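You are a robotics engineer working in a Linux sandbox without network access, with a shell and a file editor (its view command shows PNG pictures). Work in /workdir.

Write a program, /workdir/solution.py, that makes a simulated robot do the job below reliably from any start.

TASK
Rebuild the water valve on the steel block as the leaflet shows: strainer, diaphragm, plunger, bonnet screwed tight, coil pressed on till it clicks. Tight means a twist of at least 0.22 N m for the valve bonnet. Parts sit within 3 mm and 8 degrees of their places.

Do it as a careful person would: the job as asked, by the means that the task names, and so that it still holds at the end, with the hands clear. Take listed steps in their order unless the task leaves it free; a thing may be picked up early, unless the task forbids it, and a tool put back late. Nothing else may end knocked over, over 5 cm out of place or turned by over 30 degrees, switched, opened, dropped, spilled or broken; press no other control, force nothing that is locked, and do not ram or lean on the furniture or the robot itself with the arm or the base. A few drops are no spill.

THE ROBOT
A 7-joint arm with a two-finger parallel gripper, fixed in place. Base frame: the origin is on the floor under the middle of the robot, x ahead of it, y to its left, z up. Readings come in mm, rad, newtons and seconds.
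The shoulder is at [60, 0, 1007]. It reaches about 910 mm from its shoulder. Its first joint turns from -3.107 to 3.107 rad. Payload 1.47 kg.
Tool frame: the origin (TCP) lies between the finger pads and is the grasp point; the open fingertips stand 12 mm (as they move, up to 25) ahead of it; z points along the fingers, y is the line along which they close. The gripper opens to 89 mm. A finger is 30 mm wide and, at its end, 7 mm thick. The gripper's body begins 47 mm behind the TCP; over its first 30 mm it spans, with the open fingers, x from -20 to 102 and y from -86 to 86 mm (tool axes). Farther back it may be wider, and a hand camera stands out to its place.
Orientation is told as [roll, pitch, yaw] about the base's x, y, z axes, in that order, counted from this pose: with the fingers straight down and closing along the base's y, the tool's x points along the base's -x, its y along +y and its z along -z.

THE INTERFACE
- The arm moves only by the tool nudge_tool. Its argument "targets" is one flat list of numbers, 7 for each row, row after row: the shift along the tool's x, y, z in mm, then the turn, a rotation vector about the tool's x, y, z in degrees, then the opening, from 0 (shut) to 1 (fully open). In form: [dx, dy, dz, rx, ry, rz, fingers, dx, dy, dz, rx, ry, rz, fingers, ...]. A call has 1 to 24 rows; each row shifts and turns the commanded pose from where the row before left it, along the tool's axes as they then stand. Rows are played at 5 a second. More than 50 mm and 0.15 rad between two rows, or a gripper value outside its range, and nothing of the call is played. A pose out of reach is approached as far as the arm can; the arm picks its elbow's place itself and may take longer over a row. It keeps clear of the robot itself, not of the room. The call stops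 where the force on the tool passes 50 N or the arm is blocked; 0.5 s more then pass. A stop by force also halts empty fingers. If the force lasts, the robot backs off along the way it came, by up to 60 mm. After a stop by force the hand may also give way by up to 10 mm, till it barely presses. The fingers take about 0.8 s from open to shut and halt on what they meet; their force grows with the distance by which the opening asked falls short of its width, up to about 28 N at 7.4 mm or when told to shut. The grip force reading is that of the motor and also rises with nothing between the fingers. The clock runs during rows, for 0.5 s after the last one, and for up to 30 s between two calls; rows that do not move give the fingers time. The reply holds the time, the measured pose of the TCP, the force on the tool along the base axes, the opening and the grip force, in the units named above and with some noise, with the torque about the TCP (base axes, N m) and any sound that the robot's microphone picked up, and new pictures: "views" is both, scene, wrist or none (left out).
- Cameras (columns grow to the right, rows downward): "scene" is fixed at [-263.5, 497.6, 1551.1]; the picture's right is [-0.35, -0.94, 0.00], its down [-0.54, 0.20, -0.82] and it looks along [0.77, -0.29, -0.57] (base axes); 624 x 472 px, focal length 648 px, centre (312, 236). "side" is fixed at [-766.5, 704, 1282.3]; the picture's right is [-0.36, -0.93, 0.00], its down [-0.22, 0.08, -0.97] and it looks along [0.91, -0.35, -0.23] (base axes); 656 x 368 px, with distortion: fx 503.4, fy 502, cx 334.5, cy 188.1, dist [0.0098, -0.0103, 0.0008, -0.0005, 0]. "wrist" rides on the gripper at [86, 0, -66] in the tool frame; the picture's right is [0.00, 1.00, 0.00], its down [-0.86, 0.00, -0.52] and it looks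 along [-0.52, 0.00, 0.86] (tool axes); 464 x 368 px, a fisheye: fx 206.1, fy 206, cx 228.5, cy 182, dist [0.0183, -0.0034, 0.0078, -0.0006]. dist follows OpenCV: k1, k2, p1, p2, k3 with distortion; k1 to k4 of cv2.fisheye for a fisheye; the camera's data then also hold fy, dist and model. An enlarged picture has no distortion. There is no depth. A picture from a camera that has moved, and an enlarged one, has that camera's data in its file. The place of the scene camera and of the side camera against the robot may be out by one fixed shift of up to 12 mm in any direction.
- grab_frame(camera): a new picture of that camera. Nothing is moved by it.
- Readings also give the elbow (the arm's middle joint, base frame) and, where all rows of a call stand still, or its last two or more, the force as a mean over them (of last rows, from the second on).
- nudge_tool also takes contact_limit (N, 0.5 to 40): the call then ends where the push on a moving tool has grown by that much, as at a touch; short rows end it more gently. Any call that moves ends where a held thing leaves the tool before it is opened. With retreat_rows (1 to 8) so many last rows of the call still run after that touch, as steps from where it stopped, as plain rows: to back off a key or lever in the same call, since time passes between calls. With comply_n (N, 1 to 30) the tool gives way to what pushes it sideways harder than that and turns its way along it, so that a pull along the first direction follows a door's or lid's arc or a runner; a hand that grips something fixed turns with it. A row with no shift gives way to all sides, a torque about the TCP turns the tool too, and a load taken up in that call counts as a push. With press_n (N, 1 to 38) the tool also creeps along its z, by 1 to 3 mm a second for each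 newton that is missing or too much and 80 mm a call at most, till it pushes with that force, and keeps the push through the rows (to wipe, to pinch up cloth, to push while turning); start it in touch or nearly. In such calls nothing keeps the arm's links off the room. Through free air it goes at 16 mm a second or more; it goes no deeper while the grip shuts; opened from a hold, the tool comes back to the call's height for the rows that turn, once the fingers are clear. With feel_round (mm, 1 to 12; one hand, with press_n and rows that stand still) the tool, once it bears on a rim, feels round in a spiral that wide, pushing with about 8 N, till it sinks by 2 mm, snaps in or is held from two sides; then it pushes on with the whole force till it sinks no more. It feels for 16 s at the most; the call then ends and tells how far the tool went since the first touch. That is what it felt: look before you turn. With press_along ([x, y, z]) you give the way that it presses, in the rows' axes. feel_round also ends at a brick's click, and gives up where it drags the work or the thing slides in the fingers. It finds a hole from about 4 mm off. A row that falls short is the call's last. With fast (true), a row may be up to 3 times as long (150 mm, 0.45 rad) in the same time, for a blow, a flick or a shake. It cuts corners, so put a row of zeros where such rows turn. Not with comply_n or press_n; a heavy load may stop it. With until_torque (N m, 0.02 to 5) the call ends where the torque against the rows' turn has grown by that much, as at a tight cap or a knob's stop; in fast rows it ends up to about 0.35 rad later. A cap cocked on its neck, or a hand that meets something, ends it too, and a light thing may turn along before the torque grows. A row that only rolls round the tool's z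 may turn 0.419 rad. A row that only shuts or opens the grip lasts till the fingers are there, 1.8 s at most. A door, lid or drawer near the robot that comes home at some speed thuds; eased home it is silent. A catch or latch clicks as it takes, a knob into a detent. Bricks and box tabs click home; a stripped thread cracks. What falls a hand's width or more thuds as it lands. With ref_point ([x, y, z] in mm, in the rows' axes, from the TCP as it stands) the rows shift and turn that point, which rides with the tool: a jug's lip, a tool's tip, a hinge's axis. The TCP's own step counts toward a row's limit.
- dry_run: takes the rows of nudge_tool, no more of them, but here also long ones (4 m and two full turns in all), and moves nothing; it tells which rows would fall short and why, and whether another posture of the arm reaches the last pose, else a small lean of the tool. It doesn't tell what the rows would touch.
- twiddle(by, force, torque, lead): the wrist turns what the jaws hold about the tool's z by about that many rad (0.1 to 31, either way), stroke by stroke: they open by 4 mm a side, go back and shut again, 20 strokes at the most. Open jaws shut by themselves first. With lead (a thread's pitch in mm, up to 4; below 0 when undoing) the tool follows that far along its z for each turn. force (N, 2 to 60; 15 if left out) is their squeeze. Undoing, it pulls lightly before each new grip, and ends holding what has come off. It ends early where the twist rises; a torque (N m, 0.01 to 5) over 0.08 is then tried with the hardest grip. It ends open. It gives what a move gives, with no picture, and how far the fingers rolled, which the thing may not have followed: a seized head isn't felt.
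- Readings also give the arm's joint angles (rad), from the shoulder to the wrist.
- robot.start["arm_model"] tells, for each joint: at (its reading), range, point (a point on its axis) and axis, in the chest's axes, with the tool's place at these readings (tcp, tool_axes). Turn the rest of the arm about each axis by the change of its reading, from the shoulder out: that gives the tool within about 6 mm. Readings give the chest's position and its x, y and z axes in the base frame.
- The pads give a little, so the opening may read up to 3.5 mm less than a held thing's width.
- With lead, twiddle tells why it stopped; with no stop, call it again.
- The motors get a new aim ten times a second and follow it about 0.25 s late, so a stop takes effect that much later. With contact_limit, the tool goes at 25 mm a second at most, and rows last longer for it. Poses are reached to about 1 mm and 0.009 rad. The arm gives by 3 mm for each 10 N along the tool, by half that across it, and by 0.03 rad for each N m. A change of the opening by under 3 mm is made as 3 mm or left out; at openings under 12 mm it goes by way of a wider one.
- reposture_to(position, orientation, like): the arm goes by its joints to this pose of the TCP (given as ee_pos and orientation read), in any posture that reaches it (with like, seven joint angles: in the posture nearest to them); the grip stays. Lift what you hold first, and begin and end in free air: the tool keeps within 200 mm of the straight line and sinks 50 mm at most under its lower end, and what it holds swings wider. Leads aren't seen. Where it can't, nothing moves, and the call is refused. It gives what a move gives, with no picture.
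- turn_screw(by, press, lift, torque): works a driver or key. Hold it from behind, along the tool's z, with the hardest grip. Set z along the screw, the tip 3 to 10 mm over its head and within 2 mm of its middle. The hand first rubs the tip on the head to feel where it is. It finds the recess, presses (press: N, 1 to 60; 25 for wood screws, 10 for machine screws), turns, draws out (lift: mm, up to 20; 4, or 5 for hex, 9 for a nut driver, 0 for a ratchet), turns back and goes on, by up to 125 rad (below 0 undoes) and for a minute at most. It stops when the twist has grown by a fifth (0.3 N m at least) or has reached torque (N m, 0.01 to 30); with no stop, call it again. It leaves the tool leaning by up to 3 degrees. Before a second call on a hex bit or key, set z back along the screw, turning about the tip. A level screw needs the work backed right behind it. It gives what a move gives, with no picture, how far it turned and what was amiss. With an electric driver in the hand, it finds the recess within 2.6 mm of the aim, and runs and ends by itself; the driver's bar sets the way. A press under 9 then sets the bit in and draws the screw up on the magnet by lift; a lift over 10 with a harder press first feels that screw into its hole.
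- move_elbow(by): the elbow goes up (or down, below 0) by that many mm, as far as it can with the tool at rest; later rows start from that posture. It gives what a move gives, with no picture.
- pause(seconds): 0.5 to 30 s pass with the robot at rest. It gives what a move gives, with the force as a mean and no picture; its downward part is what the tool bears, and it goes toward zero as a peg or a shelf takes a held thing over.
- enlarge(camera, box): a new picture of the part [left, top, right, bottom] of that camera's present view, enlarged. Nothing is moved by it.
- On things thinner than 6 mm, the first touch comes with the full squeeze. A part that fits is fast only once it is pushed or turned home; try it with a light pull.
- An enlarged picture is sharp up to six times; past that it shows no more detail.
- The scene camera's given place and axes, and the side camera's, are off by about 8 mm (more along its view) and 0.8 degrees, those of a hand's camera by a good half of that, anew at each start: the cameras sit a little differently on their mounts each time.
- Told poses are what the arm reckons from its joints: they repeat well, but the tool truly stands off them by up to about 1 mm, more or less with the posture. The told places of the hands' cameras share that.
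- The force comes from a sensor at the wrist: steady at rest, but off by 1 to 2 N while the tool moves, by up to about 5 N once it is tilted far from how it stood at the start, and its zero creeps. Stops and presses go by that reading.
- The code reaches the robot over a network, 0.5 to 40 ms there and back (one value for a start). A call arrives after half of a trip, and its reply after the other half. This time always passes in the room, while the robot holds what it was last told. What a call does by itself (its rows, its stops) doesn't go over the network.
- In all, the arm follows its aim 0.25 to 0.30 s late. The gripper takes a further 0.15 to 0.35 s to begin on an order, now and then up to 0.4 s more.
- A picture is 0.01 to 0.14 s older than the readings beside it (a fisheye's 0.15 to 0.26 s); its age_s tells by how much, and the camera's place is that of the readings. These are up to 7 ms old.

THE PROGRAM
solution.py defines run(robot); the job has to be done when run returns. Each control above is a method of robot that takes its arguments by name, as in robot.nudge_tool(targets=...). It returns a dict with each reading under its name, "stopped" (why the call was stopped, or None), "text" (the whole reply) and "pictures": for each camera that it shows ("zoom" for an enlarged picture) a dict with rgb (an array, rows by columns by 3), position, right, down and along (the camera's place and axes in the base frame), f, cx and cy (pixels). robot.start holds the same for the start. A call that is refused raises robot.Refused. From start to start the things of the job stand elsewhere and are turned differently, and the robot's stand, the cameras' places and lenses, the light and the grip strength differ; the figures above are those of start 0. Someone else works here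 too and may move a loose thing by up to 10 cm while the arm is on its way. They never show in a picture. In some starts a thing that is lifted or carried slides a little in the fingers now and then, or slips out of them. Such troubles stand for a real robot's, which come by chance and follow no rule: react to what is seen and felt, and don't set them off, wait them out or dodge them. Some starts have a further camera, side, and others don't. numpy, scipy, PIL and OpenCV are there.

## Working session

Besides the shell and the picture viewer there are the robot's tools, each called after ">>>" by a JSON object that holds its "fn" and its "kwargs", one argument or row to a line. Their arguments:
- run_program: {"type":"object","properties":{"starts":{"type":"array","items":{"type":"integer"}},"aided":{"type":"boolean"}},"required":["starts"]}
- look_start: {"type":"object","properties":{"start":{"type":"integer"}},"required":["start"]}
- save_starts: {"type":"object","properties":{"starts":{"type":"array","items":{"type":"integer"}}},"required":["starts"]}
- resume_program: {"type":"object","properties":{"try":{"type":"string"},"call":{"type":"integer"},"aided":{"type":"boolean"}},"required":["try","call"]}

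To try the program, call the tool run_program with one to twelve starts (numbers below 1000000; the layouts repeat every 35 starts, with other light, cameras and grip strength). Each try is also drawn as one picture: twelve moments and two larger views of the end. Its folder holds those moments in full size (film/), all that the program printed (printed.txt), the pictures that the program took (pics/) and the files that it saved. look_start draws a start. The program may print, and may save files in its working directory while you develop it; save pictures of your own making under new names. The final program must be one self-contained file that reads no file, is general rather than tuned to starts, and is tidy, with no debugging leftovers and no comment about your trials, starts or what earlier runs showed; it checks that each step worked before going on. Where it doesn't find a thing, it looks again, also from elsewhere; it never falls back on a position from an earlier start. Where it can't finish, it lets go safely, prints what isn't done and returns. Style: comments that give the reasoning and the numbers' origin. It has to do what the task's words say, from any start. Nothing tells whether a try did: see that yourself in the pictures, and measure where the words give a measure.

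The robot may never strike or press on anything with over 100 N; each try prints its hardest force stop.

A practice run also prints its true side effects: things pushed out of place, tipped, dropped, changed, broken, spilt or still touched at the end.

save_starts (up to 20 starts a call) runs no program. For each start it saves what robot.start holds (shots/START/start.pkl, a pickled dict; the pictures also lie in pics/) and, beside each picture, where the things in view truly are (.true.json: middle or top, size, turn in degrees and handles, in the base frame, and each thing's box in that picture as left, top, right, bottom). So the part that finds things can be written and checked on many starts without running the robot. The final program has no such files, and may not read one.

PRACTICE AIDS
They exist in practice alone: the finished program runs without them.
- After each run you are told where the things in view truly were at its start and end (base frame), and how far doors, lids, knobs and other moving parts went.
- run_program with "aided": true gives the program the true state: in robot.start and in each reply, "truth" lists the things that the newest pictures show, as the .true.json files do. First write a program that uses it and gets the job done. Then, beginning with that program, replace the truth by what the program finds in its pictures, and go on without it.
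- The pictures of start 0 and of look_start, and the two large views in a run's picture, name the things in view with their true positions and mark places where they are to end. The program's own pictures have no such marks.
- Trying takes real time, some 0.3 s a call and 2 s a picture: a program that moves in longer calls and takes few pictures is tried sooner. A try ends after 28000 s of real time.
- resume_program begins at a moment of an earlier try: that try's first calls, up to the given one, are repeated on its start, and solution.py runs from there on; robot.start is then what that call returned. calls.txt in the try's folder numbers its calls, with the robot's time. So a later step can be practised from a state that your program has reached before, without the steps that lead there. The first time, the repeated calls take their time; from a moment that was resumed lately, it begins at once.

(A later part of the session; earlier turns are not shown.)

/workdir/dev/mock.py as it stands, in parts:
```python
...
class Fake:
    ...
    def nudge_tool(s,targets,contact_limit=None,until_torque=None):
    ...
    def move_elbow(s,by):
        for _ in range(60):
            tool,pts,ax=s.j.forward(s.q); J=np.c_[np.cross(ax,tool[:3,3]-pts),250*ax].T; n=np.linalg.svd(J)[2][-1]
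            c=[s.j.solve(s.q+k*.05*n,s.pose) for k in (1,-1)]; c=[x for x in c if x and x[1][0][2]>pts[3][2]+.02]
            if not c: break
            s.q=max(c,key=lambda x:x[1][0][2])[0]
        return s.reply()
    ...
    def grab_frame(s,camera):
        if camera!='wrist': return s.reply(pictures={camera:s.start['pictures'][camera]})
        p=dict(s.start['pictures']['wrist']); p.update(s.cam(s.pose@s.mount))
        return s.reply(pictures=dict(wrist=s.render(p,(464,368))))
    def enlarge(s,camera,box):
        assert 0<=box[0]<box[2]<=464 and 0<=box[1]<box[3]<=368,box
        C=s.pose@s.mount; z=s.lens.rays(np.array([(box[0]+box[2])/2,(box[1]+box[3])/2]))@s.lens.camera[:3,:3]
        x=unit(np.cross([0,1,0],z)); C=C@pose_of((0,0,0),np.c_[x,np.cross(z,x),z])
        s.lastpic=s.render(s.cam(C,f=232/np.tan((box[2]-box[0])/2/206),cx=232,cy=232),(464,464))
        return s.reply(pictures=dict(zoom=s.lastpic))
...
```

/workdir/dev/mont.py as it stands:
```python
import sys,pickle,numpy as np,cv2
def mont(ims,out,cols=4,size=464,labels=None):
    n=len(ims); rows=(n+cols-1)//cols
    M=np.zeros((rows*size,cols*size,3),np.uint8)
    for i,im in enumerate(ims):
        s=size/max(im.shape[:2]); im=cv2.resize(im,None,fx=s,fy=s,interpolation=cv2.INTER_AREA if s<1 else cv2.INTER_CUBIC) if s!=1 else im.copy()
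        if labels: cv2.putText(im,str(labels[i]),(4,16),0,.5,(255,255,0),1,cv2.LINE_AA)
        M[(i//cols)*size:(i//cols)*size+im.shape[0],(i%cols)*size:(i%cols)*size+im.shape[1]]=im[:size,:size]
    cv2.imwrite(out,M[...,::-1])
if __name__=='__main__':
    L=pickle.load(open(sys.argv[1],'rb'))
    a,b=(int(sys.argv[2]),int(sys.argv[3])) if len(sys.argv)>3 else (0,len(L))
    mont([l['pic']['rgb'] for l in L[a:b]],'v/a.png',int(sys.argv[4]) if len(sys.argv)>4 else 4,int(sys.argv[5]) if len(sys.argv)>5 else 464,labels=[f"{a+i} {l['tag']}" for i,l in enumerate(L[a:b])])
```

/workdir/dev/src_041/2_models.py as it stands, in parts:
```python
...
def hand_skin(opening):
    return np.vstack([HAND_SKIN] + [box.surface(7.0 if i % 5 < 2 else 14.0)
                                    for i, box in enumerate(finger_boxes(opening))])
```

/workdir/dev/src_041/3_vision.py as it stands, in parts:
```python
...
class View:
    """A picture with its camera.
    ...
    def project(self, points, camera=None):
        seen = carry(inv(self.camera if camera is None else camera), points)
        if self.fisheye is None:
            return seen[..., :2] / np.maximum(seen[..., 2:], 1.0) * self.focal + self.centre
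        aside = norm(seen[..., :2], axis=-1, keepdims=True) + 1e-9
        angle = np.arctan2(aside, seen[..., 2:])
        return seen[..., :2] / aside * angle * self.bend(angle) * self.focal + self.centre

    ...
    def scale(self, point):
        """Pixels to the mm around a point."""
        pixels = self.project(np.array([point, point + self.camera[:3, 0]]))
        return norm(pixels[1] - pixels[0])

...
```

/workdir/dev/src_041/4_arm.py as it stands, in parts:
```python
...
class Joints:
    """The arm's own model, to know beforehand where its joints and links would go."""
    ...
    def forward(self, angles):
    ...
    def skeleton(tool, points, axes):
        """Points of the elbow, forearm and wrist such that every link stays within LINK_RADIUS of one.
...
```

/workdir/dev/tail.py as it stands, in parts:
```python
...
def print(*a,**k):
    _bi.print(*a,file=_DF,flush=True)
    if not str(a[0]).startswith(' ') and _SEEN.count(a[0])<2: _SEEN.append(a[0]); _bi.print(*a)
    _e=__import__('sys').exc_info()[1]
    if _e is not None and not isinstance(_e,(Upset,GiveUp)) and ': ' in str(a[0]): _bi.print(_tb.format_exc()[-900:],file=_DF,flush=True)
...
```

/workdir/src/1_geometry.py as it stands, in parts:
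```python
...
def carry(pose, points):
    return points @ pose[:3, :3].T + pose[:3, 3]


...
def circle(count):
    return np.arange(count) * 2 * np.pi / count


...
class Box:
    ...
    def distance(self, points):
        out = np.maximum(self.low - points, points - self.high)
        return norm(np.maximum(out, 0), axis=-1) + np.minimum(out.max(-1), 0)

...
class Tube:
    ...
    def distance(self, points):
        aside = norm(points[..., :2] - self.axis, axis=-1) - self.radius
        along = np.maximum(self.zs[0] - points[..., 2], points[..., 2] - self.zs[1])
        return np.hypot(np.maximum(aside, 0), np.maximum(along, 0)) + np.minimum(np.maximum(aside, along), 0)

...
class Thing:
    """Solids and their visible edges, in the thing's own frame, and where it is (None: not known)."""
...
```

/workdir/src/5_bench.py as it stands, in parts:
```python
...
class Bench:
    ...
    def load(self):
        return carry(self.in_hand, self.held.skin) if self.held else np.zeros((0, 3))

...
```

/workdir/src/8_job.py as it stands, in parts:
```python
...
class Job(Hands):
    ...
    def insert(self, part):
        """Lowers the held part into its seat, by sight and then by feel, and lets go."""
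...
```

```bash
cd /workdir; sed -n 1,60p runs/043_start104/dbg.txt | cut -c1-260; ls runs/043_start104/film runs/043_start104/pics | head -60; cat dev/pm.py | head -40
```

```text
  [1s pic 0 cpu 0.1] locate_board [506.02 186.2  753.26] y3.1 t0.0TRUE [499.0, 183.0, 757.0] y-177.0 t0
  [14s pic 4 cpu 0.8] map_obstacles [654.53  49.13 751.35] y-175.6 t59.8 w420 clutter 0 TRUE [671.0, -51.0, 883.0] y-176.0 t0
  [27s pic 5 cpu 11.0] find_body [724.76 222.1  757.34] y62.1 t0.0TRUE [728.0, 217.0, 778.0] y62.0 t0
MOVED [40] body [728.0, 217.0, 778.0] -> [798.0, 177.0, 778.0] t0 tcp [641.2, 159.4, 864.2]
find the valve and the parts: the valve is not where it was
  [44s pic 9 cpu 0.0] recover 
  [57s pic 13 cpu 0.5] map_obstacles [653.36  56.64 751.82] y-174.7 t60.5 w420 clutter 0 TRUE [671.0, -51.0, 883.0] y-176.0 t0
  [71s pic 14 cpu 9.9] find_body [794.64 181.9  757.27] y63.9 t0.0TRUE [798.0, 177.0, 778.0] y64.0 t0
  [101s pic 20 cpu 1.7] calibrate [798.21 177.5  749.83] y63.8 t0.0 mend [-2.89 -3.47  4.76] [0.7  0.24 0.23]
  [101s pic 20 cpu 0.6] map_obstacles [651.3   52.69 749.83] y-174.9 t60.9 w420 clutter 3 TRUE [671.0, -51.0, 883.0] y-176.0 t0
  [105s pic 22 cpu 0.5] measure coil 0.84 err [-0.4   0.81 -0.74] y-177.4/-177.0 t0.1/0
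  [105s pic 22 cpu 0.9] hunt coil err [-0.4   0.81 -0.74] y-177.4/-177.0 t0.1/0
  [105s pic 23 cpu 0.1] measure diaphragm 0.96 err [-0.95  0.89 -0.16] y-3.6/-177.0 t0.2/0
  [105s pic 23 cpu 0.4] hunt diaphragm err [-0.95  0.89 -0.16] y-3.6/-177.0 t0.2/0
  [105s pic 24 cpu 0.3] measure strainer 0.35 err [4.01 6.56 4.11] y-40.5/137.0 t3.0/90
  [105s pic 25 cpu 0.4] measure strainer 0.79 err [-0.73  1.47  0.21] y137.2/137.0 t88.4/90
  [105s pic 25 cpu 1.4] hunt strainer err [-0.73  1.47  0.21] y137.2/137.0 t88.4/90
  [105s pic 26 cpu 0.1] measure bonnet 0.79 err [-0.98  1.28 -0.18] y2.5/-177.0 t0.2/0
  [105s pic 26 cpu 0.7] hunt bonnet err [-0.98  1.28 -0.18] y2.5/-177.0 t0.2/0
  [105s pic 27 cpu 0.1] measure plunger 0.92 err [-0.9   0.97 -0.21] y-0.1/88.0 t0.5/0
  [105s pic 27 cpu 0.7] hunt plunger err [-0.9   0.97 -0.21] y-0.1/88.0 t0.5/0
  [105s pic 27 cpu 4.2] survey strainer 
  [122s pic 28 cpu 0.5] measure strainer 0.73 err [-0.5   0.85  0.48] y-42.8/137.0 t89.6/90
  [122s pic 30 cpu 0.5] measure strainer 0.76 err [-0.68  0.75  0.84] y-43.0/137.0 t89.2/90
  [122s pic 31 cpu 0.1] measure plunger 0.83 err [-0.57  0.54 -0.2 ] y-0.1/88.0 t0.2/0
  [132s pic 32 cpu 0.5] measure strainer 0.89 err [-0.83  0.87 -0.07] y137.5/137.0 t89.6/90
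    stance strainer 0.93 rise -0.6 lean 1.4 err [-0.26  1.38 -0.62] y137.2/137.0 t91.0/90
  [138s pic 32 cpu 2.0] take strainer w17.6 tilt 10 q7 2.20
  [138s pic 33 cpu 0.3] see_in_hand [0.76, 0.74, 0.76] w17.6 in_hand [-17.34   0.45  23.19] sl80.0 seat [-209.4   341.19   -6.87] err [ 0.14  0.54 -0.04] y137.6/137.0 t90.0/90 TH[-3.76  0.15 20.76]
  ENDS variant 1 8
      [154] nudge_tool stopped: stopped in row 17: the force on the tool changed by as much as was ask F=[-0.5, -0.5, 0.2] T=[-0.03, -0.07, 0.08]
  [157s pic 33 cpu 1.3] put_down tilt 62
  [163s pic 35 cpu 0.3] measure strainer 0.87 err [-0.53  0.71  0.08] y-137.9/-138.0 t0.6/0
  [163s pic 36 cpu 0.1] measure plunger 0.89 err [-0.8   0.65 -0.17] y-0.1/88.0 t0.2/0
  [163s pic 36 cpu 0.7] survey strainer 
  ENDS variant 1 8
MOVED [174] leaflet [671.0, -51.0, 883.0] -> [677.0, -46.0, 883.0] t0 tcp [623.1, 155.3, 846.2]
  [176s pic 37 cpu 0.3] measure strainer 0.93 err [-0.1   1.01 -0.23] y-138.4/-138.0 t0.3/0
  [181s pic 39 cpu 0.2] measure strainer 0.90 err [0.28 0.92 0.01] y-138.8/-138.0 t0.3/0
    stance strainer 0.97 rise 0.5 lean 0.0 err [0.07 1.   0.49] y-138.6/-138.0 t0.3/0
  [187s pic 39 cpu 0.9] take strainer w14.7 tilt 16 q7 -1.96
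  [187s pic 39 cpu 5.9] fetch strainer 
  [187s pic 40 cpu 0.3] see_in_hand [0.85, 0.89, 0.83] w14.7 in_hand [-0.76  0.47 44.97] sl15.5 seat [-17.69 238.24 -16.65] err [ 0.15  0.91 -0.52] y-138.8/-138.0 t0.6/0 TH[ 2.39 -0.3  31.5 ]
  [197s pic 41 cpu 0.2] see_in_hand [0.74, 0.72, 0.72] w14.7 in_hand [-2.11 -0.33 44.46] sl15.7 seat [-0.17  1.18 21.42] err [-0.44  0.22 -0.45] y64.0/64.0 t0.2/0 TH[ 2.09 -0.39 31.36]
  [197s pic 42 cpu 0.1] track_body 0.83 [797.99 177.38 749.83] y63.7 t0.0
      [201] nudge_tool stopped: stopped in row 13: the force on the tool changed by as much as was ask F=[-0.6, -0.4, 0.6] T=[0.04, -0.07, 0.03]
  [204s pic 42 cpu 0.8] insert strainer tilt 16 q7 0.71
  [205s pic 43 cpu 0.1] track_body 0.82 [797.73 177.11 749.83] y63.8 t0.0
  [207s pic 45 cpu 0.0] track_body 0.82 [798.2  177.19 749.83] y63.8 t0.0
  [207s pic 46 cpu 0.6] seated strainer True [0.9, 0.91, 0.81, 0.9] [ 0.2  -0.17 -0.09] y1.1 t0.2 err [-0.13  0.61  0.04] y64.9/64.0 t0.2/0
  [211s pic 48 cpu 0.1] measure plunger 0.87 err [-0.62  0.75 -0.14] y-0.1/88.0 t0.1/0
  [211s pic 48 cpu 0.4] survey diaphragm 
      move: gap [ 0.32 -1.5   0.24] [-0.06  0.04  0.6 ] q [ 0.3  -0.2   0.23  2.73 -0.07  0.34  0.32] dq [-0.    0.    0.01 -0.   -0.    0.    0.02]
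  [240s pic 49 cpu 0.1] measure diaphragm 0.96 err [-0.39  1.12 -0.07] y-7.0/-177.0 t0.1/0
  [247s pic 51 cpu 0.1] measure diaphragm 0.90 err [-0.05  0.69 -0.06] y-3.6/-177.0 t0.2/0
    stance diaphragm 0.95 rise -0.4 lean 0.7 err [-0.24  0.94 -0.43] y-3.6/-177.0 t0.7/0
  [252s pic 51 cpu 0.6] take diaphragm w8.8 tilt 16 q7 0.40
  [252s pic 51 cpu 18.8] fetch diaphragm 
  [252s pic 52 cpu 0.2] see_in_hand [0.86, 0.86, 0.62] w8.8 in_hand [-0.23 -0.28 40.8 ] sl15.7 seat [-116.04  288.7   -18.22] err [-0.34  0.4  -0.39] y-163.2/-176.0 t0.6/1 TH[ 2.78  0.1  30.86]
      move: gap [ 0.62 -1.96  0.09] [ 0.12 -0.2  -0.04] q [ 0.15  1.01  0.18  0.9  -0.11  0.98 -0.14] dq [ 0.01  0.01 -0.   -0.02  0.    0.02 -0.  ]
runs/043_start104/film:
00_0s.png
01_48s.png
02_101s.png
03_145s.png
04_205s.png
05_349s.png
06_501s.png
07_769s.png
08_898s.png
09_1053s.png
10_1296s.png
11_1484s.png

runs/043_start104/pics:
000_scene.json
000_scene.png
000_side.json
000_side.png
000_wrist.json
000_wrist.png
004_wrist.json
004_wrist.png
007_wrist.json
007_wrist.png
011_wrist.json
011_wrist.png
013_wrist.json
013_wrist.png
016_zoom.json
016_zoom.png
018_zoom.json
018_zoom.png
021_zoom.json
021_zoom.png
023_zoom.json
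023_zoom.png
026_zoom.json
026_zoom.png
032_wrist.json
032_wrist.png
034_wrist.json
034_wrist.png
038_wrist.json
038_wrist.png
040_wrist.json
040_wrist.png
045_zoom.json
045_zoom.png
047_zoom.json
047_zoom.png
053_zoom.json
053_zoom.png
058_zoom.json
058_zoom.png
063_zoom.json
063_zoom.png
068_zoom.json
068_zoom.png
073_zoom.json
import cv2,sys,glob,os
from mont import mont
fs=sorted(glob.glob(f'/workdir/runs/{sys.argv[1]}/pics/*_zoom.png'))[int(sys.argv[2]):int(sys.argv[3])]
c=int(sys.argv[4]) if len(sys.argv)>4 else 6
mont([cv2.imread(f)[...,::-1] for f in fs],sys.argv[5] if len(sys.argv)>5 else '/workdir/v/a.png',c,1500//c,labels=[f'{int(sys.argv[2])+i}:'+os.path.basename(f)[:3] for i,f in enumerate(fs)])
```

View /workdir/runs/043_start104/film/03_145s.png

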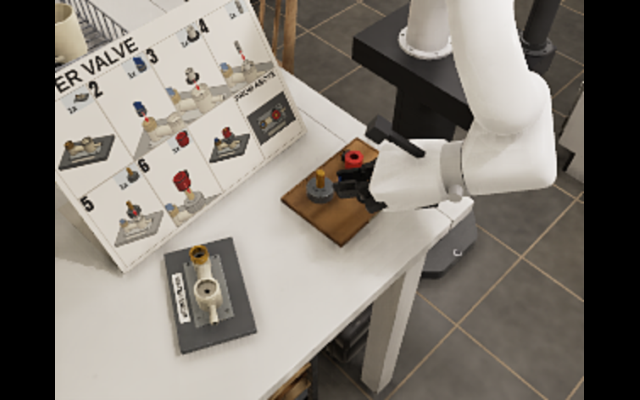

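```bash
cd /workdir; cp solution.py dev/sol_dbg_043.py; cat > solution.py <<'E'
def run(robot):
    r = robot.grab_frame(camera="scene")
    print(r["t"], r["ee_pos"], [(t["name"], t["centre"], t.get("yaw")) for t in r.get("truth") or [] if "leaflet" in t["name"]])
E
head -70 runs/043_start104/calls.txt | tail -45 | tr '\n' ';'
```

```text
26 48.1 s grab_frame;27 49.3 s nudge_tool;28 49.3 s grab_frame;29 54.8 s nudge_tool;30 55.5 s nudge_tool;31 55.6 s grab_frame;32 56.9 s nudge_tool;33 57.0 s grab_frame;34 69.2 s nudge_tool;35 70.2 s move_elbow;36 71.4 s nudge_tool;37 71.5 s enlarge;38 74.2 s nudge_tool;39 74.3 s enlarge;40 77.4 s nudge_tool;41 78.4 s move_elbow;42 79.6 s nudge_tool;43 79.6 s enlarge;44 83.0 s nudge_tool;45 84.0 s move_elbow;46 85.2 s nudge_tool;47 85.2 s enlarge;48 88.6 s nudge_tool;49 89.7 s move_elbow;50 90.8 s nudge_tool;51 90.8 s enlarge;52 93.9 s nudge_tool;53 94.9 s move_elbow;54 96.0 s nudge_tool;55 96.1 s enlarge;56 99.1 s nudge_tool;57 100.1 s move_elbow;58 101.3 s nudge_tool;59 101.3 s enlarge;60 104.6 s nudge_tool;61 104.6 s enlarge;62 105.1 s enlarge;63 105.9 s enlarge;64 106.3 s enlarge;65 107.1 s enlarge;66 108.1 s enlarge;67 108.9 s enlarge;68 110.8 s nudge_tool;69 116.3 s nudge_tool;70 119.9 s nudge_tool;
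```

>>> {"fn": "resume_program", "kwargs": {
  "try": "043_start104",
  "call": 86,
  "aided": true
}}

```text
start 104: the program crashed; ended at 141 s after 1 calls; force stops 0; side effects: wv strainer is still touched; picture: runs/044_start104/film.png
truly, at the start (base frame, mm): water valve body middle [728.0, 217.0, 778.0], turned 62.0 degrees; inlet strainer middle [373.0, 91.0, 759.0], turned 137.0 degrees; valve diaphragm middle [497.0, 217.0, 768.0], turned -177.0 degrees; valve plunger middle [420.0, 195.0, 772.0], turned 88.0 degrees; valve bonnet middle [545.0, 157.0, 786.0], turned -177.0 degrees; solenoid coil middle [460.0, 152.0, 772.0], turned -177.0 degrees; valve parts board middle [499.0, 183.0, 757.0], turned -177.0 degrees; water valve leaflet middle [671.0, -51.0, 883.0], turned -176.0 degrees
truly, at the end (base frame, mm): water valve body middle [798.0, 177.0, 778.0], turned 64.0 degrees; inlet strainer middle [373.0, 92.0, 843.0], turned 137.0 degrees; valve diaphragm middle [497.0, 217.0, 768.0], turned -177.0 degrees; valve plunger middle [420.0, 195.0, 772.0], turned 88.0 degrees; valve bonnet middle [545.0, 157.0, 786.0], turned -177.0 degrees; solenoid coil middle [460.0, 152.0, 772.0], turned -177.0 degrees; valve parts board middle [499.0, 183.0, 757.0], turned -177.0 degrees; water valve leaflet middle [671.0, -51.0, 883.0], turned -176.0 degrees; carrot top middle [497.0, -268.0, 762.0], turned -150.0 degrees; scrap saucer middle [510.0, -290.0, 760.0], turned 0.0 degrees; lemon peel middle [535.0, -290.0, 763.0], turned 90.0 degrees; celery stub middle [498.0, -310.0, 762.0], turned -30.0 degrees
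Traceback (most recent call last):
  File "solution.py", line 3, in run
    print(r["t"], r["ee_pos"], [(t["name"], t["centre"], t.get("yaw")) for t in r.get("truth") or [] if "leaflet" in t["name"]])
          ~^^^^^
KeyError: 't'
```

```bash
cd /workdir; cat > solution.py <<'E'
def run(robot):
    print(robot.start.get("ee_pos"), robot.start.get("orientation"), robot.start.get("joint angles"), robot.start.get("elbow"))
E
```

```text
(no output)
```

>>> {"fn": "resume_program", "kwargs": {
  "try": "043_start104",
  "call": 94,
  "aided": true
}}

```text
start 104: the program ran to its end; ended at 163 s after 0 calls; force stops 0; side effects: none; picture: runs/045_start104/film.png
truly, at the start (base frame, mm): water valve body middle [728.0, 217.0, 778.0], turned 62.0 degrees; inlet strainer middle [373.0, 91.0, 759.0], turned 137.0 degrees; valve diaphragm middle [497.0, 217.0, 768.0], turned -177.0 degrees; valve plunger middle [420.0, 195.0, 772.0], turned 88.0 degrees; valve bonnet middle [545.0, 157.0, 786.0], turned -177.0 degrees; solenoid coil middle [460.0, 152.0, 772.0], turned -177.0 degrees; valve parts board middle [499.0, 183.0, 757.0], turned -177.0 degrees; water valve leaflet middle [671.0, -51.0, 883.0], turned -176.0 degrees
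truly, at the end (base frame, mm): water valve body middle [798.0, 177.0, 778.0], turned 64.0 degrees; inlet strainer middle [558.0, 228.0, 771.0], turned -138.0 degrees; valve diaphragm middle [497.0, 217.0, 768.0], turned -177.0 degrees; valve plunger middle [420.0, 195.0, 772.0], turned 88.0 degrees; valve bonnet middle [545.0, 157.0, 786.0], turned -177.0 degrees; solenoid coil middle [460.0, 152.0, 772.0], turned -177.0 degrees; valve parts board middle [499.0, 183.0, 757.0], turned -177.0 degrees; water valve leaflet middle [671.0, -51.0, 883.0], turned -176.0 degrees
[518.0, 216.2, 959.6] [-0.005, 0.0, 1.04] [-0.527, 0.237, 1.051, 1.906, -0.234, 1.124, 2.714] [165.0, -8.0, 1286.0]
```

>>> {"fn": "resume_program", "kwargs": {
  "try": "043_start104",
  "call": 99,
  "aided": true
}}

```text
start 104: the program ran to its end; ended at 171 s after 0 calls; force stops 0; side effects: none; picture: runs/046_start104/film.png
truly, at the start (base frame, mm): water valve body middle [728.0, 217.0, 778.0], turned 62.0 degrees; inlet strainer middle [373.0, 91.0, 759.0], turned 137.0 degrees; valve diaphragm middle [497.0, 217.0, 768.0], turned -177.0 degrees; valve plunger middle [420.0, 195.0, 772.0], turned 88.0 degrees; valve bonnet middle [545.0, 157.0, 786.0], turned -177.0 degrees; solenoid coil middle [460.0, 152.0, 772.0], turned -177.0 degrees; valve parts board middle [499.0, 183.0, 757.0], turned -177.0 degrees; water valve leaflet middle [671.0, -51.0, 883.0], turned -176.0 degrees
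truly, at the end (base frame, mm): water valve body middle [798.0, 177.0, 778.0], turned 64.0 degrees; inlet strainer middle [558.0, 228.0, 771.0], turned -138.0 degrees; valve diaphragm middle [497.0, 217.0, 768.0], turned -177.0 degrees; valve plunger middle [420.0, 195.0, 772.0], turned 88.0 degrees; valve bonnet middle [545.0, 157.0, 786.0], turned -177.0 degrees; solenoid coil middle [460.0, 152.0, 772.0], turned -177.0 degrees; valve parts board middle [499.0, 183.0, 757.0], turned -177.0 degrees; water valve leaflet middle [671.0, -51.0, 883.0], turned -176.0 degrees
[592.5, 172.9, 880.0] [-0.189, 0.049, -2.138] [-0.691, 1.018, 1.367, 1.632, -0.819, 1.356, -0.225] [288.9, -123.1, 1151.9]
```

>>> {"fn": "resume_program", "kwargs": {
  "try": "043_start104",
  "call": 100,
  "aided": true
}}

```text
start 104: the program ran to its end; ended at 174 s after 0 calls; force stops 0; side effects: none; picture: runs/047_start104/film.png
truly, at the start (base frame, mm): water valve body middle [728.0, 217.0, 778.0], turned 62.0 degrees; inlet strainer middle [373.0, 91.0, 759.0], turned 137.0 degrees; valve diaphragm middle [497.0, 217.0, 768.0], turned -177.0 degrees; valve plunger middle [420.0, 195.0, 772.0], turned 88.0 degrees; valve bonnet middle [545.0, 157.0, 786.0], turned -177.0 degrees; solenoid coil middle [460.0, 152.0, 772.0], turned -177.0 degrees; valve parts board middle [499.0, 183.0, 757.0], turned -177.0 degrees; water valve leaflet middle [671.0, -51.0, 883.0], turned -176.0 degrees
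truly, at the end (base frame, mm): water valve body middle [798.0, 177.0, 778.0], turned 64.0 degrees; inlet strainer middle [558.0, 228.0, 771.0], turned -138.0 degrees; valve diaphragm middle [497.0, 217.0, 768.0], turned -177.0 degrees; valve plunger middle [420.0, 195.0, 772.0], turned 88.0 degrees; valve bonnet middle [545.0, 157.0, 786.0], turned -177.0 degrees; solenoid coil middle [460.0, 152.0, 772.0], turned -177.0 degrees; valve parts board middle [499.0, 183.0, 757.0], turned -177.0 degrees; water valve leaflet middle [677.0, -46.0, 883.0], turned -176.0 degrees; carrot top middle [497.0, -268.0, 762.0], turned -150.0 degrees
[623.3, 155.4, 846.3] [-0.004, 0.282, -0.838] [-0.66, 1.288, 1.466, 1.452, -0.995, 1.501, -1.557] [316.0, -132.0, 1084.0]
```

```bash
cd /workdir; cp dev/sol_dbg_043.py solution.py; ls shots | head -30 | tr '\n' ' '; ls runs/047_start104 runs/047_start104/film; cat > dev/t70.py <<'E'
import pickle,sys,numpy as np
sys.path.insert(0,'/workdir')
import solution as S
from solution import *
import builtins; print=builtins.print
L=pickle.load(open('/workdir/runs/043_start104/log.pkl','rb'))
l=L[37]; print(l['q'],l['leaflet'],l['truth']['leaflet'])
E
python3 dev/t70.py
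```

```text
0 1 10 11 12 13 14 15 16 17 18 19 2 21 22 23 24 25 26 27 28 29 3 30 31 32 33 34 4 5 runs/047_start104:
calls.txt
film
film.png
printed.txt
solution.py

runs/047_start104/film:
00_165s.png
01_165s.png
02_165s.png
03_165s.png
04_165s.png
05_165s.png
06_174s.png
07_174s.png
08_174s.png
09_174s.png
10_174s.png
11_174s.png
[-0.14  0.66  0.43  1.52 -0.02  1.15 -2.07] (array([[ -1.  ,   0.04,  -0.08, 585.49],
       [ -0.09,  -0.48,   0.87,  46.83],
       [  0.  ,   0.87,   0.49, 749.83],
       [  0.  ,   0.  ,   0.  ,   1.  ]]), array([-276.07,    0.  , -130.  ]), array([143.93, 310.  ,   3.  ])) {'name': 'water valve leaflet', 'centre': [677.0, -46.0, 883.0], 'size': [420.0, 193.0, 265.0], 'yaw': -176.0, 'tilt': 0, 'foot_top_z': [750.0, 1015.0]}
```

>>> {"fn": "save_starts", "kwargs": {
  "starts": [104]
}}

```text
shots/104: start.pkl, pics/000_scene.true.json, pics/000_wrist.true.json, pics/000_side.true.json
```

```bash
cd /workdir; cat > dev/t70.py <<'E'
import pickle,sys,numpy as np
sys.path.insert(0,'/workdir')
import solution as S
from solution import *
import builtins; print=builtins.print
st=pickle.load(open('/workdir/shots/104/start.pkl','rb'))
J=Joints(st)
P=np.array([[ -1.  ,   0.04,  -0.08, 585.49],[ -0.09,  -0.48,   0.87,  46.83],[  0.  ,   0.87,   0.49, 749.83],[0,0,0,1]])
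lf=Thing('l',[Box((-276,144),(0,310),(-130,3))],pose=P)
for q in [-0.527, 0.237, 1.051, 1.906, -0.234, 1.124, 2.714],[-0.691, 1.018, 1.367, 1.632, -0.819, 1.356, -0.225],[-0.66, 1.288, 1.466, 1.452, -0.995, 1.501, -1.557]:
    t,p,a=J.forward(np.array(q)); sk=J.skeleton(t,p,a)
    print(t[:3,3]); print(np.c_[sk,lf.distance(sk)].round())
    print('hand',lf.distance(carry(t,hand_skin(40))).min())
print(carry(P,np.array([[144,310,0],[-276,310,0],[144,0,0]])))
E
python3 dev/t70.py; python3 - <<'E'
import cv2
a=cv2.imread('/workdir/runs/047_start104/film/11_174s.png'); b=cv2.imread('/workdir/runs/046_start104/film/'+sorted(__import__('os').listdir('/workdir/runs/046_start104/film'))[-1])
cv2.imwrite('/workdir/v/a.png',cv2.hconcat([b,a]))
E
```

```text
[517.68 216.77 960.05]
[[ 164.   -8. 1286.  404.]
 [ 454.  174. 1207.  339.]
 [ 414.  145. 1230.  334.]
 [ 373.  117. 1254.  336.]
 [ 332.   88. 1278.  346.]
 [ 292.   60. 1301.  365.]
 [ 251.   31. 1325.  391.]
 [ 210.    3. 1348.  422.]
 [ 517.  217. 1130.  335.]
 [ 516.  218. 1185.  361.]
 [ 516.  218. 1240.  390.]
 [ 428.  211. 1206.  373.]
 [ 388.  182. 1230.  366.]
 [ 480.  137. 1207.  308.]
 [ 440.  109. 1230.  304.]]
hand 200.56670961880076
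[592.06 173.27 880.08]
[[ 289. -123. 1152.  210.]
 [ 571.   85. 1122.  211.]
 [ 534.   45. 1133.  187.]
 [ 498.    6. 1144.  167.]
 [ 461.  -34. 1155.  155.]
 [ 425.  -73. 1167.  153.]
 [ 388. -113. 1178.  170.]
 [ 352. -152. 1189.  201.]
 [ 615.  149. 1047.  227.]
 [ 622.  141. 1101.  246.]
 [ 629.  134. 1155.  265.]
 [ 540.  116. 1130.  245.]
 [ 503.   77. 1142.  219.]
 [ 602.   54. 1113.  177.]
 [ 566.   14. 1124.  155.]]
hand 133.2495695755511
[623.3  154.8  846.07]
[[ 316. -132. 1083.  152.]
 [ 614.   53. 1083.  161.]
 [ 575.   15. 1087.  133.]
 [ 535.  -23. 1090.  107.]
 [ 496.  -61. 1094.   87.]
 [ 456. -100. 1098.   78.]
 [ 417. -138. 1101.   92.]
 [ 377. -176. 1105.  130.]
 [ 655.  120. 1009.  181.]
 [ 666.  109. 1062.  196.]
 [ 676.   98. 1115.  211.]
 [ 585.   85. 1096.  197.]
 [ 545.   46. 1099.  169.]
 [ 644.   21. 1071.  125.]
 [ 604.  -17. 1074.   97.]]
hand 99.16029041042589
[[ 453.89 -114.93 1019.53]
 [ 873.89  -77.13 1019.53]
 [ 441.49   33.87  749.83]]
```

View /workdir/v/a.png

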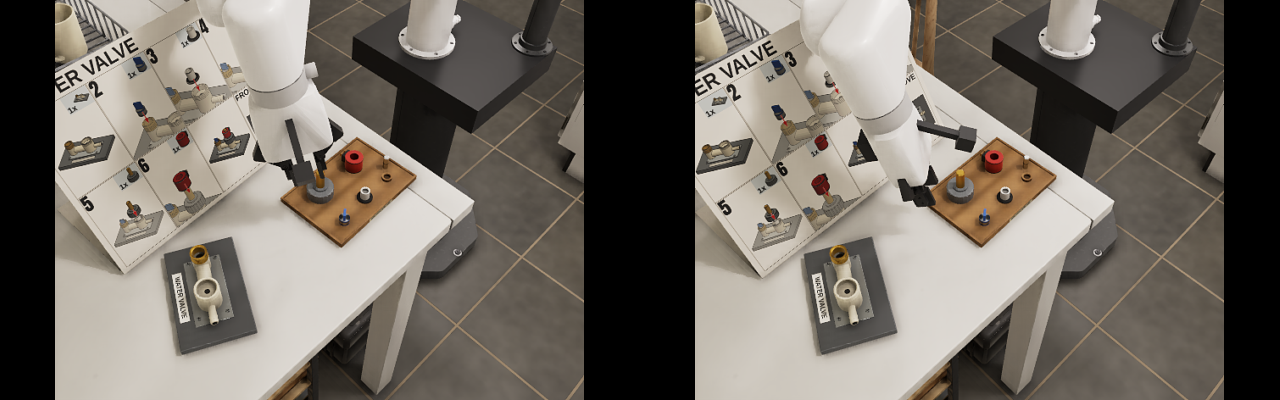

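```bash
cd /workdir; cat > solution.py <<'E'
def run(robot):
    def show(r):
        f = robot.grab_frame(camera="scene")
        print(r.get("ee_pos"), r.get("elbow"), r.get("stopped"), r.get("wrist_force"), [(t["centre"], t.get("yaw"), t.get("tilt")) for t in f.get("truth") or [] if "leaflet" in t["name"]])
    show(robot.start)
    for _ in range(4):
        show(robot.nudge_tool(targets=[0,0,3,0,0,0,.45]+[0,0,0,0,0,0,.45]*2))
    robot.enlarge(camera="side", box=[300,60,560,260])
E
```

```text
(no output)
```

>>> {"fn": "resume_program", "kwargs": {
  "try": "043_start104",
  "call": 100,
  "aided": true
}}

```text
start 104: the program ran to its end; ended at 178 s after 10 calls; force stops 0; side effects: wv leaflet is still touched; picture: runs/049_start104/film.png
truly, at the start (base frame, mm): water valve body middle [728.0, 217.0, 778.0], turned 62.0 degrees; inlet strainer middle [373.0, 91.0, 759.0], turned 137.0 degrees; valve diaphragm middle [497.0, 217.0, 768.0], turned -177.0 degrees; valve plunger middle [420.0, 195.0, 772.0], turned 88.0 degrees; valve bonnet middle [545.0, 157.0, 786.0], turned -177.0 degrees; solenoid coil middle [460.0, 152.0, 772.0], turned -177.0 degrees; valve parts board middle [499.0, 183.0, 757.0], turned -177.0 degrees; water valve leaflet middle [671.0, -51.0, 883.0], turned -176.0 degrees
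truly, at the end (base frame, mm): water valve body middle [798.0, 177.0, 778.0], turned 64.0 degrees; inlet strainer middle [558.0, 228.0, 771.0], turned -138.0 degrees; valve diaphragm middle [497.0, 217.0, 768.0], turned -177.0 degrees; valve plunger middle [420.0, 195.0, 772.0], turned 88.0 degrees; valve bonnet middle [545.0, 157.0, 786.0], turned -177.0 degrees; solenoid coil middle [460.0, 152.0, 772.0], turned -177.0 degrees; valve parts board middle [499.0, 183.0, 757.0], turned -177.0 degrees; water valve leaflet middle [677.0, -46.0, 883.0], turned -176.0 degrees; carrot top middle [497.0, -268.0, 762.0], turned -150.0 degrees
[623.3, 155.4, 846.3] [316.0, -132.0, 1084.0] None [-0.2, 0.0, -0.1] [([677.0, -46.0, 883.0], -176.0, 0)]
[622.2, 155.9, 843.8] [315.0, -132.9, 1083.1] None [-0.2, -0.1, 0.0] [([677.0, -46.0, 883.0], -176.0, 0)]
[621.4, 157.0, 840.7] [315.9, -133.2, 1082.1] None [-0.2, -0.1, 0.0] [([677.0, -46.0, 883.0], -176.0, 0)]
[621.4, 156.8, 837.5] [315.9, -133.1, 1080.8] None [-0.1, 0.0, 0.0] [([677.0, -46.0, 883.0], -176.0, 0)]
[620.6, 157.5, 834.5] [316.0, -133.8, 1079.9] None [-0.2, 0.0, 0.1] [([677.0, -46.0, 883.0], -176.0, 0)]
```

```bash
cd /workdir; ls runs/049_start104/pics; python3 - <<'E'
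import cv2,glob
f=sorted(glob.glob('/workdir/runs/049_start104/pics/*.png'))
print(f)
ims=[cv2.imread(x) for x in f[-2:]]
ims=[cv2.resize(i,(int(i.shape[1]*700/i.shape[0]),700)) for i in ims]
cv2.imwrite('/workdir/v/a.png',cv2.hconcat(ims))
E
```

```text
128_scene.json
128_scene.png
130_scene.json
130_scene.png
132_scene.json
132_scene.png
134_scene.json
134_scene.png
136_scene.json
136_scene.png
137_zoom.json
137_zoom.png
['/workdir/runs/049_start104/pics/128_scene.png', '/workdir/runs/049_start104/pics/130_scene.png', '/workdir/runs/049_start104/pics/132_scene.png', '/workdir/runs/049_start104/pics/134_scene.png', '/workdir/runs/049_start104/pics/136_scene.png', '/workdir/runs/049_start104/pics/137_zoom.png']
```

View /workdir/v/a.png

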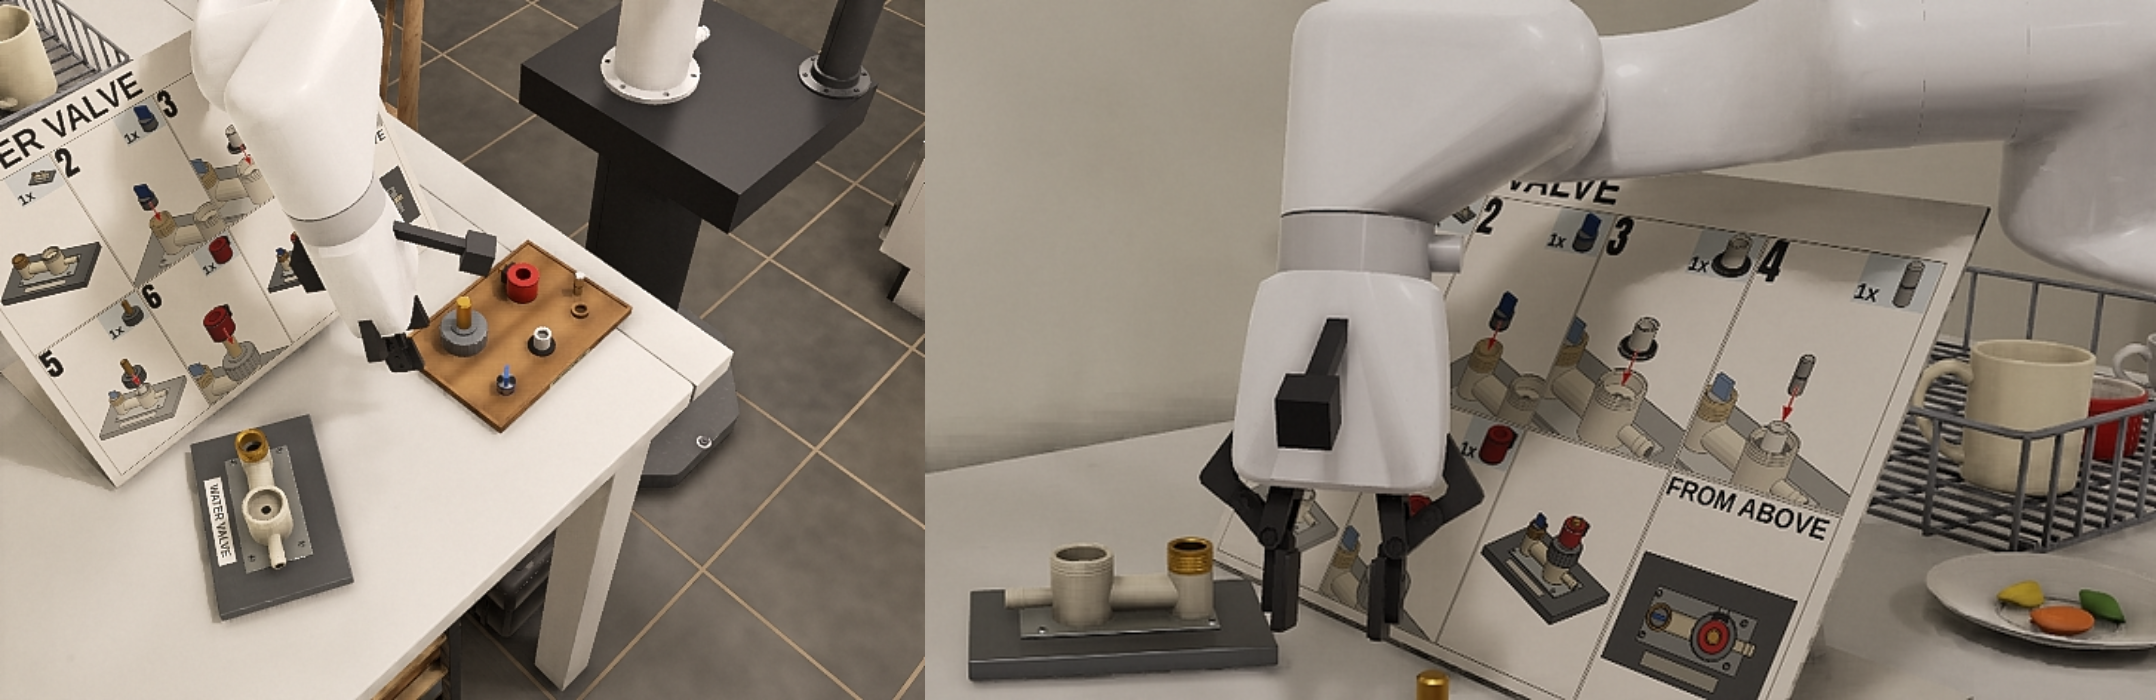

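```bash
cd /workdir; cat > solution.py <<'E'
def run(robot):
    import pickle
    r = robot.nudge_tool(targets=[0,0,0,0,0,0,.45]*2)
    pickle.dump(dict(q=r["joint angles"], tcp=r["ee_pos"], pics=[robot.enlarge(camera="side", box=[380,20,650,220])["pictures"]["zoom"], robot.grab_frame(camera="scene")["pictures"]["scene"]]), open("p.pkl","wb"))
E
```

```text
(no output)
```

>>> {"fn": "resume_program", "kwargs": {
  "try": "043_start104",
  "call": 100,
  "aided": true
}}

```text
start 104: the program ran to its end; ended at 175 s after 3 calls; force stops 0; side effects: none; picture: runs/050_start104/film.png
truly, at the start (base frame, mm): water valve body middle [728.0, 217.0, 778.0], turned 62.0 degrees; inlet strainer middle [373.0, 91.0, 759.0], turned 137.0 degrees; valve diaphragm middle [497.0, 217.0, 768.0], turned -177.0 degrees; valve plunger middle [420.0, 195.0, 772.0], turned 88.0 degrees; valve bonnet middle [545.0, 157.0, 786.0], turned -177.0 degrees; solenoid coil middle [460.0, 152.0, 772.0], turned -177.0 degrees; valve parts board middle [499.0, 183.0, 757.0], turned -177.0 degrees; water valve leaflet middle [671.0, -51.0, 883.0], turned -176.0 degrees
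truly, at the end (base frame, mm): water valve body middle [798.0, 177.0, 778.0], turned 64.0 degrees; inlet strainer middle [558.0, 228.0, 771.0], turned -138.0 degrees; valve diaphragm middle [497.0, 217.0, 768.0], turned -177.0 degrees; valve plunger middle [420.0, 195.0, 772.0], turned 88.0 degrees; valve bonnet middle [545.0, 157.0, 786.0], turned -177.0 degrees; solenoid coil middle [460.0, 152.0, 772.0], turned -177.0 degrees; valve parts board middle [499.0, 183.0, 757.0], turned -177.0 degrees; water valve leaflet middle [677.0, -46.0, 883.0], turned -176.0 degrees; carrot top middle [497.0, -268.0, 762.0], turned -150.0 degrees
```

```bash
cd /workdir; cp dev/sol_dbg_043.py solution.py; cat > dev/t71.py <<'E'
import pickle,sys,numpy as np
sys.path.insert(0,'/workdir')
import solution as S
from solution import *
import builtins; print=builtins.print
st=pickle.load(open('/workdir/shots/104/start.pkl','rb'))
J=Joints(st)
d=pickle.load(open('/workdir/runs/050_start104/p.pkl','rb'))
t,p,a=J.forward(np.array(d['q'])); sk=J.skeleton(t,p,a)
print(p.round(),a.round(2))
v=View(d['pics'][0]); im=v.rgb.copy()
k=2
im=cv2.resize(im,None,fx=k,fy=k)
def pt(x): return tuple((v.project(np.array(x))*k+0.5).astype(int).tolist())
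for s in sk:
    cv2.circle(im,pt(s),int(65*v.scale(s)*k),(0,160,0),1); cv2.circle(im,pt(s),3,(0,160,0),-1)
for u in range(-150,151,25):
    cv2.circle(im,pt(p[3]+u*a[3]),4,(255,0,0),-1); cv2.putText(im,str(u),pt(p[3]+u*a[3]),0,.5,(255,0,0),1)
cv2.imwrite('/workdir/v/a.png',im[...,::-1])
E
python3 dev/t71.py
```

```text
[[  60.    0. 1007.]
 [  60.    0. 1007.]
 [ 282. -172. 1089.]
 [ 316. -132. 1083.]
 [ 614.   53. 1083.]
 [ 614.   53. 1083.]
 [ 652.  124.  990.]] [[ 0.    0.    1.  ]
 [ 0.61  0.79  0.  ]
 [ 0.76 -0.59  0.28]
 [-0.16  0.25  0.95]
 [ 0.72  0.69 -0.07]
 [-0.65  0.7   0.28]
 [-0.19  0.2  -0.96]]
```

View /workdir/v/a.png

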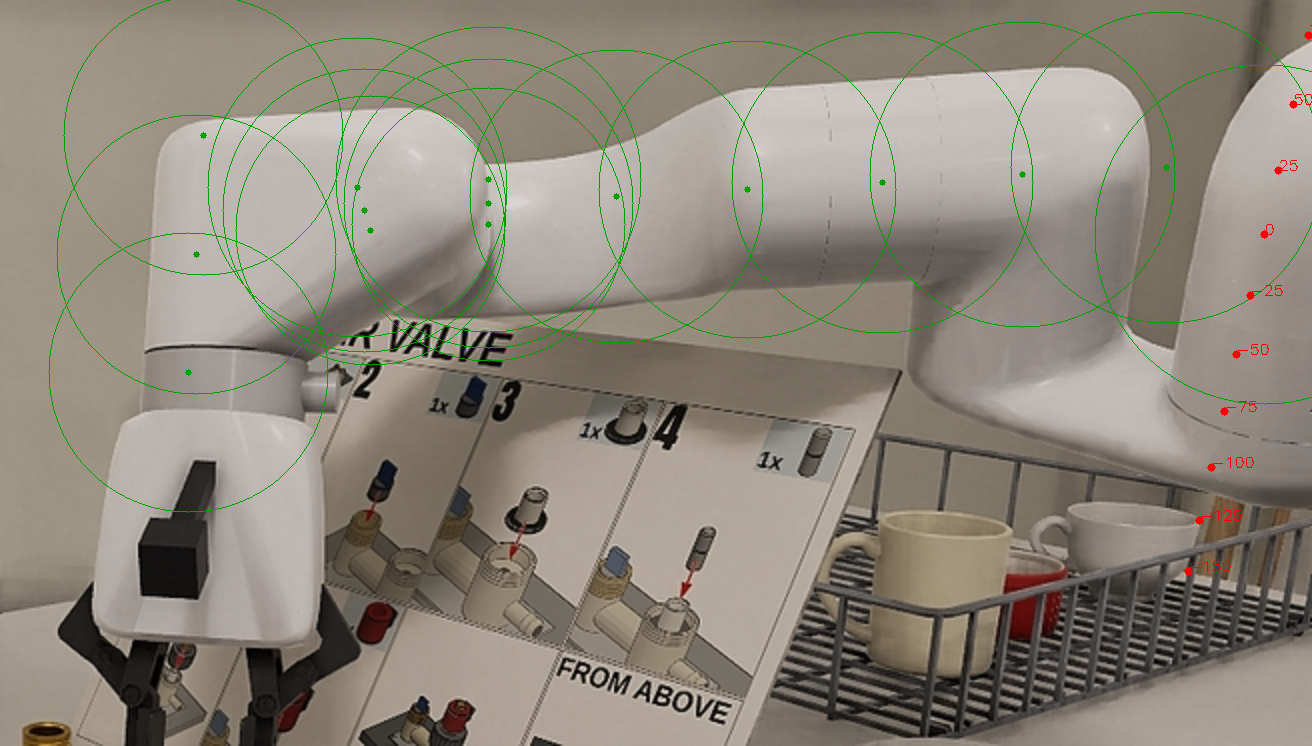

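```bash
cd /workdir; cat > solution.py <<'E'
def run(robot):
    r = robot.nudge_tool(targets=[0,0,0,0,0,0,.45]*2)
    def show(r): print(r["t"], r["ee_pos"], r["joint angles"], r["elbow"], r["text"][:150].replace("\n"," | "))
    show(r)
    show(robot.move_elbow(by=250))
    show(robot.move_elbow(by=250))
    # come inward till joint 2 is near zero, with loops in between, and try again there
    for k in range(3):
        r = robot.nudge_tool(targets=[0,0,-10,0,0,0,.45]*2+[0,0,0,0,0,-22,.45]*6+[0,0,0,0,0,0,.45]*2); show(r)
        try: show(robot.move_elbow(by=250))
        except robot.Refused as e: print("refused", e)
E
grep -h "move: gap" runs/043_*/dbg.txt | head -20 | cut -c1-200
```

```text
      move: gap [ 0.1  -0.61 -1.67] [-0.11 -0.4   0.01] q [ 0.15 -0.17  0.15  2.24  0.03  1.08  0.69] dq [ 0.02  0.01 -0.02 -0.01 -0.    0.01  0.  ]
      move: gap [-0.98 -1.65 -0.17] [ 0.   0.  -0.2] q [-0.39  0.01  0.58  2.05 -0.01  1.08 -2.48] dq [ 0.01 -0.   -0.02  0.   -0.    0.   -0.01]
      move: gap [-1.49 -0.05  1.33] [0.11 0.29 0.01] q [ 0.36  0.02  0.09  2.04  0.    1.07 -0.65] dq [-0.02 -0.01  0.02  0.01  0.   -0.01 -0.01]
      move: gap [1.47 0.4  0.11] [-0.17 -0.    0.24] q [ 0.15  0.17  0.43  2.18 -0.1   0.81 -1.44] dq [ 0.   -0.   -0.    0.    0.   -0.01  0.01]
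      move: gap [ 0.32 -1.5   0.24] [-0.06  0.04  0.6 ] q [ 0.3  -0.2   0.23  2.73 -0.07  0.34  0.32] dq [-0.    0.    0.01 -0.   -0.    0.    0.02]
      move: gap [ 0.62 -1.96  0.09] [ 0.12 -0.2  -0.04] q [ 0.15  1.01  0.18  0.9  -0.11  0.98 -0.14] dq [ 0.01  0.01 -0.   -0.02  0.    0.02 -0.  ]
      move: gap [ 0.51  0.52 -1.52] [ 0.17 -0.23  0.07] q [-0.11 -0.09  0.46  2.15  0.04  1.08 -0.54] dq [ 0.02  0.01 -0.02 -0.01 -0.01  0.01  0.01]
      move: gap [ 1.43  0.37 -0.83] [-0.17  0.01 -0.21] q [-0.16 -0.06  0.38  2.39  0.42  0.81  1.44] dq [-0.   -0.   -0.   -0.   -0.    0.01 -0.01]
      move: gap [ 0.31  1.03 -1.07] [ 0.11 -0.23 -0.26] q [ 0.42 -0.04  0.02  2.11  0.    1.08 -0.54] dq [-0.01  0.    0.01 -0.01 -0.    0.01 -0.01]
      move: gap [-0.47 -0.33 -1.49] [ 0.29 -0.    0.01] q [ 0.48  0.02  0.09  2.34 -0.    0.79 -1.52] dq [-0.    0.    0.   -0.01 -0.    0.01 -0.  ]
      move: gap [-0.86 -0.62 -1.25] [-0.52  0.11  0.08] q [ 0.15  0.29 -0.06  1.69  0.01  1.16 -0.51] dq [-0.   -0.01  0.01  0.01 -0.01 -0.01  0.01]
      move: gap [ 0.6   0.79 -1.35] [ 0.23 -0.06 -0.38] q [ 0.05  0.33  0.04  1.63 -0.01  1.19 -0.87] dq [-0.01  0.01  0.01 -0.01 -0.    0.01 -0.  ]
      move: gap [ 1.48 -0.02  1.99] [-0.33  0.33  0.19] q [ 0.52  0.71  0.07  1.34 -0.06  1.09  0.55] dq [ 0.    0.01 -0.   -0.01 -0.01 -0.    0.01]
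      move: gap [ 0.71 -0.4   1.14] [ 0.23 -0.06 -0.78] q [ 0.29  0.8   0.39  1.35 -0.32  1.05 -2.44] dq [-0.    0.    0.01  0.   -0.01 -0.   -0.  ]
      move: gap [-1.21  0.8   0.85] [-0.23  0.   -0.53] q [-0.13  0.55  0.31  1.34 -0.16  1.28 -2.4 ] dq [-0.01  0.01  0.01 -0.   -0.   -0.   -0.01]
      move: gap [ 0.59 -1.49  0.51] [ 0.    0.   -0.11] q [ 0.27  0.72  0.44  1.28 -0.3   1.21 -2.12] dq [-0.   -0.01  0.    0.01  0.   -0.01 -0.  ]
      move: gap [ 1.5  -0.48 -0.7 ] [-0.11 -0.29 -0.02] q [ 0.85  0.04 -0.33  2.01  0.01  1.09 -0.75] dq [-0.02  0.    0.02 -0.01 -0.    0.    0.  ]
      move: gap [-0.29  0.1   1.63] [-0.29  0.11  0.06] q [ 0.59 -0.06  0.27  2.41  0.01  0.79  0.81] dq [-0.01  0.01  0.02  0.   -0.01 -0.    0.01]
      move: gap [0.62 0.47 1.31] [-0.17  0.   -0.06] q [ 0.44  0.9   0.    0.91 -0.    1.33  0.47] dq [-0.  0.  0. -0. -0.  0. -0.]
      move: gap [ 0.65 -0.55 -1.33] [-0.34 -0.29  0.15] q [ 0.06 -0.03  0.34  2.09  0.    1.08 -0.64] dq [ 0.    0.   -0.   -0.   -0.01  0.01  0.01]
```

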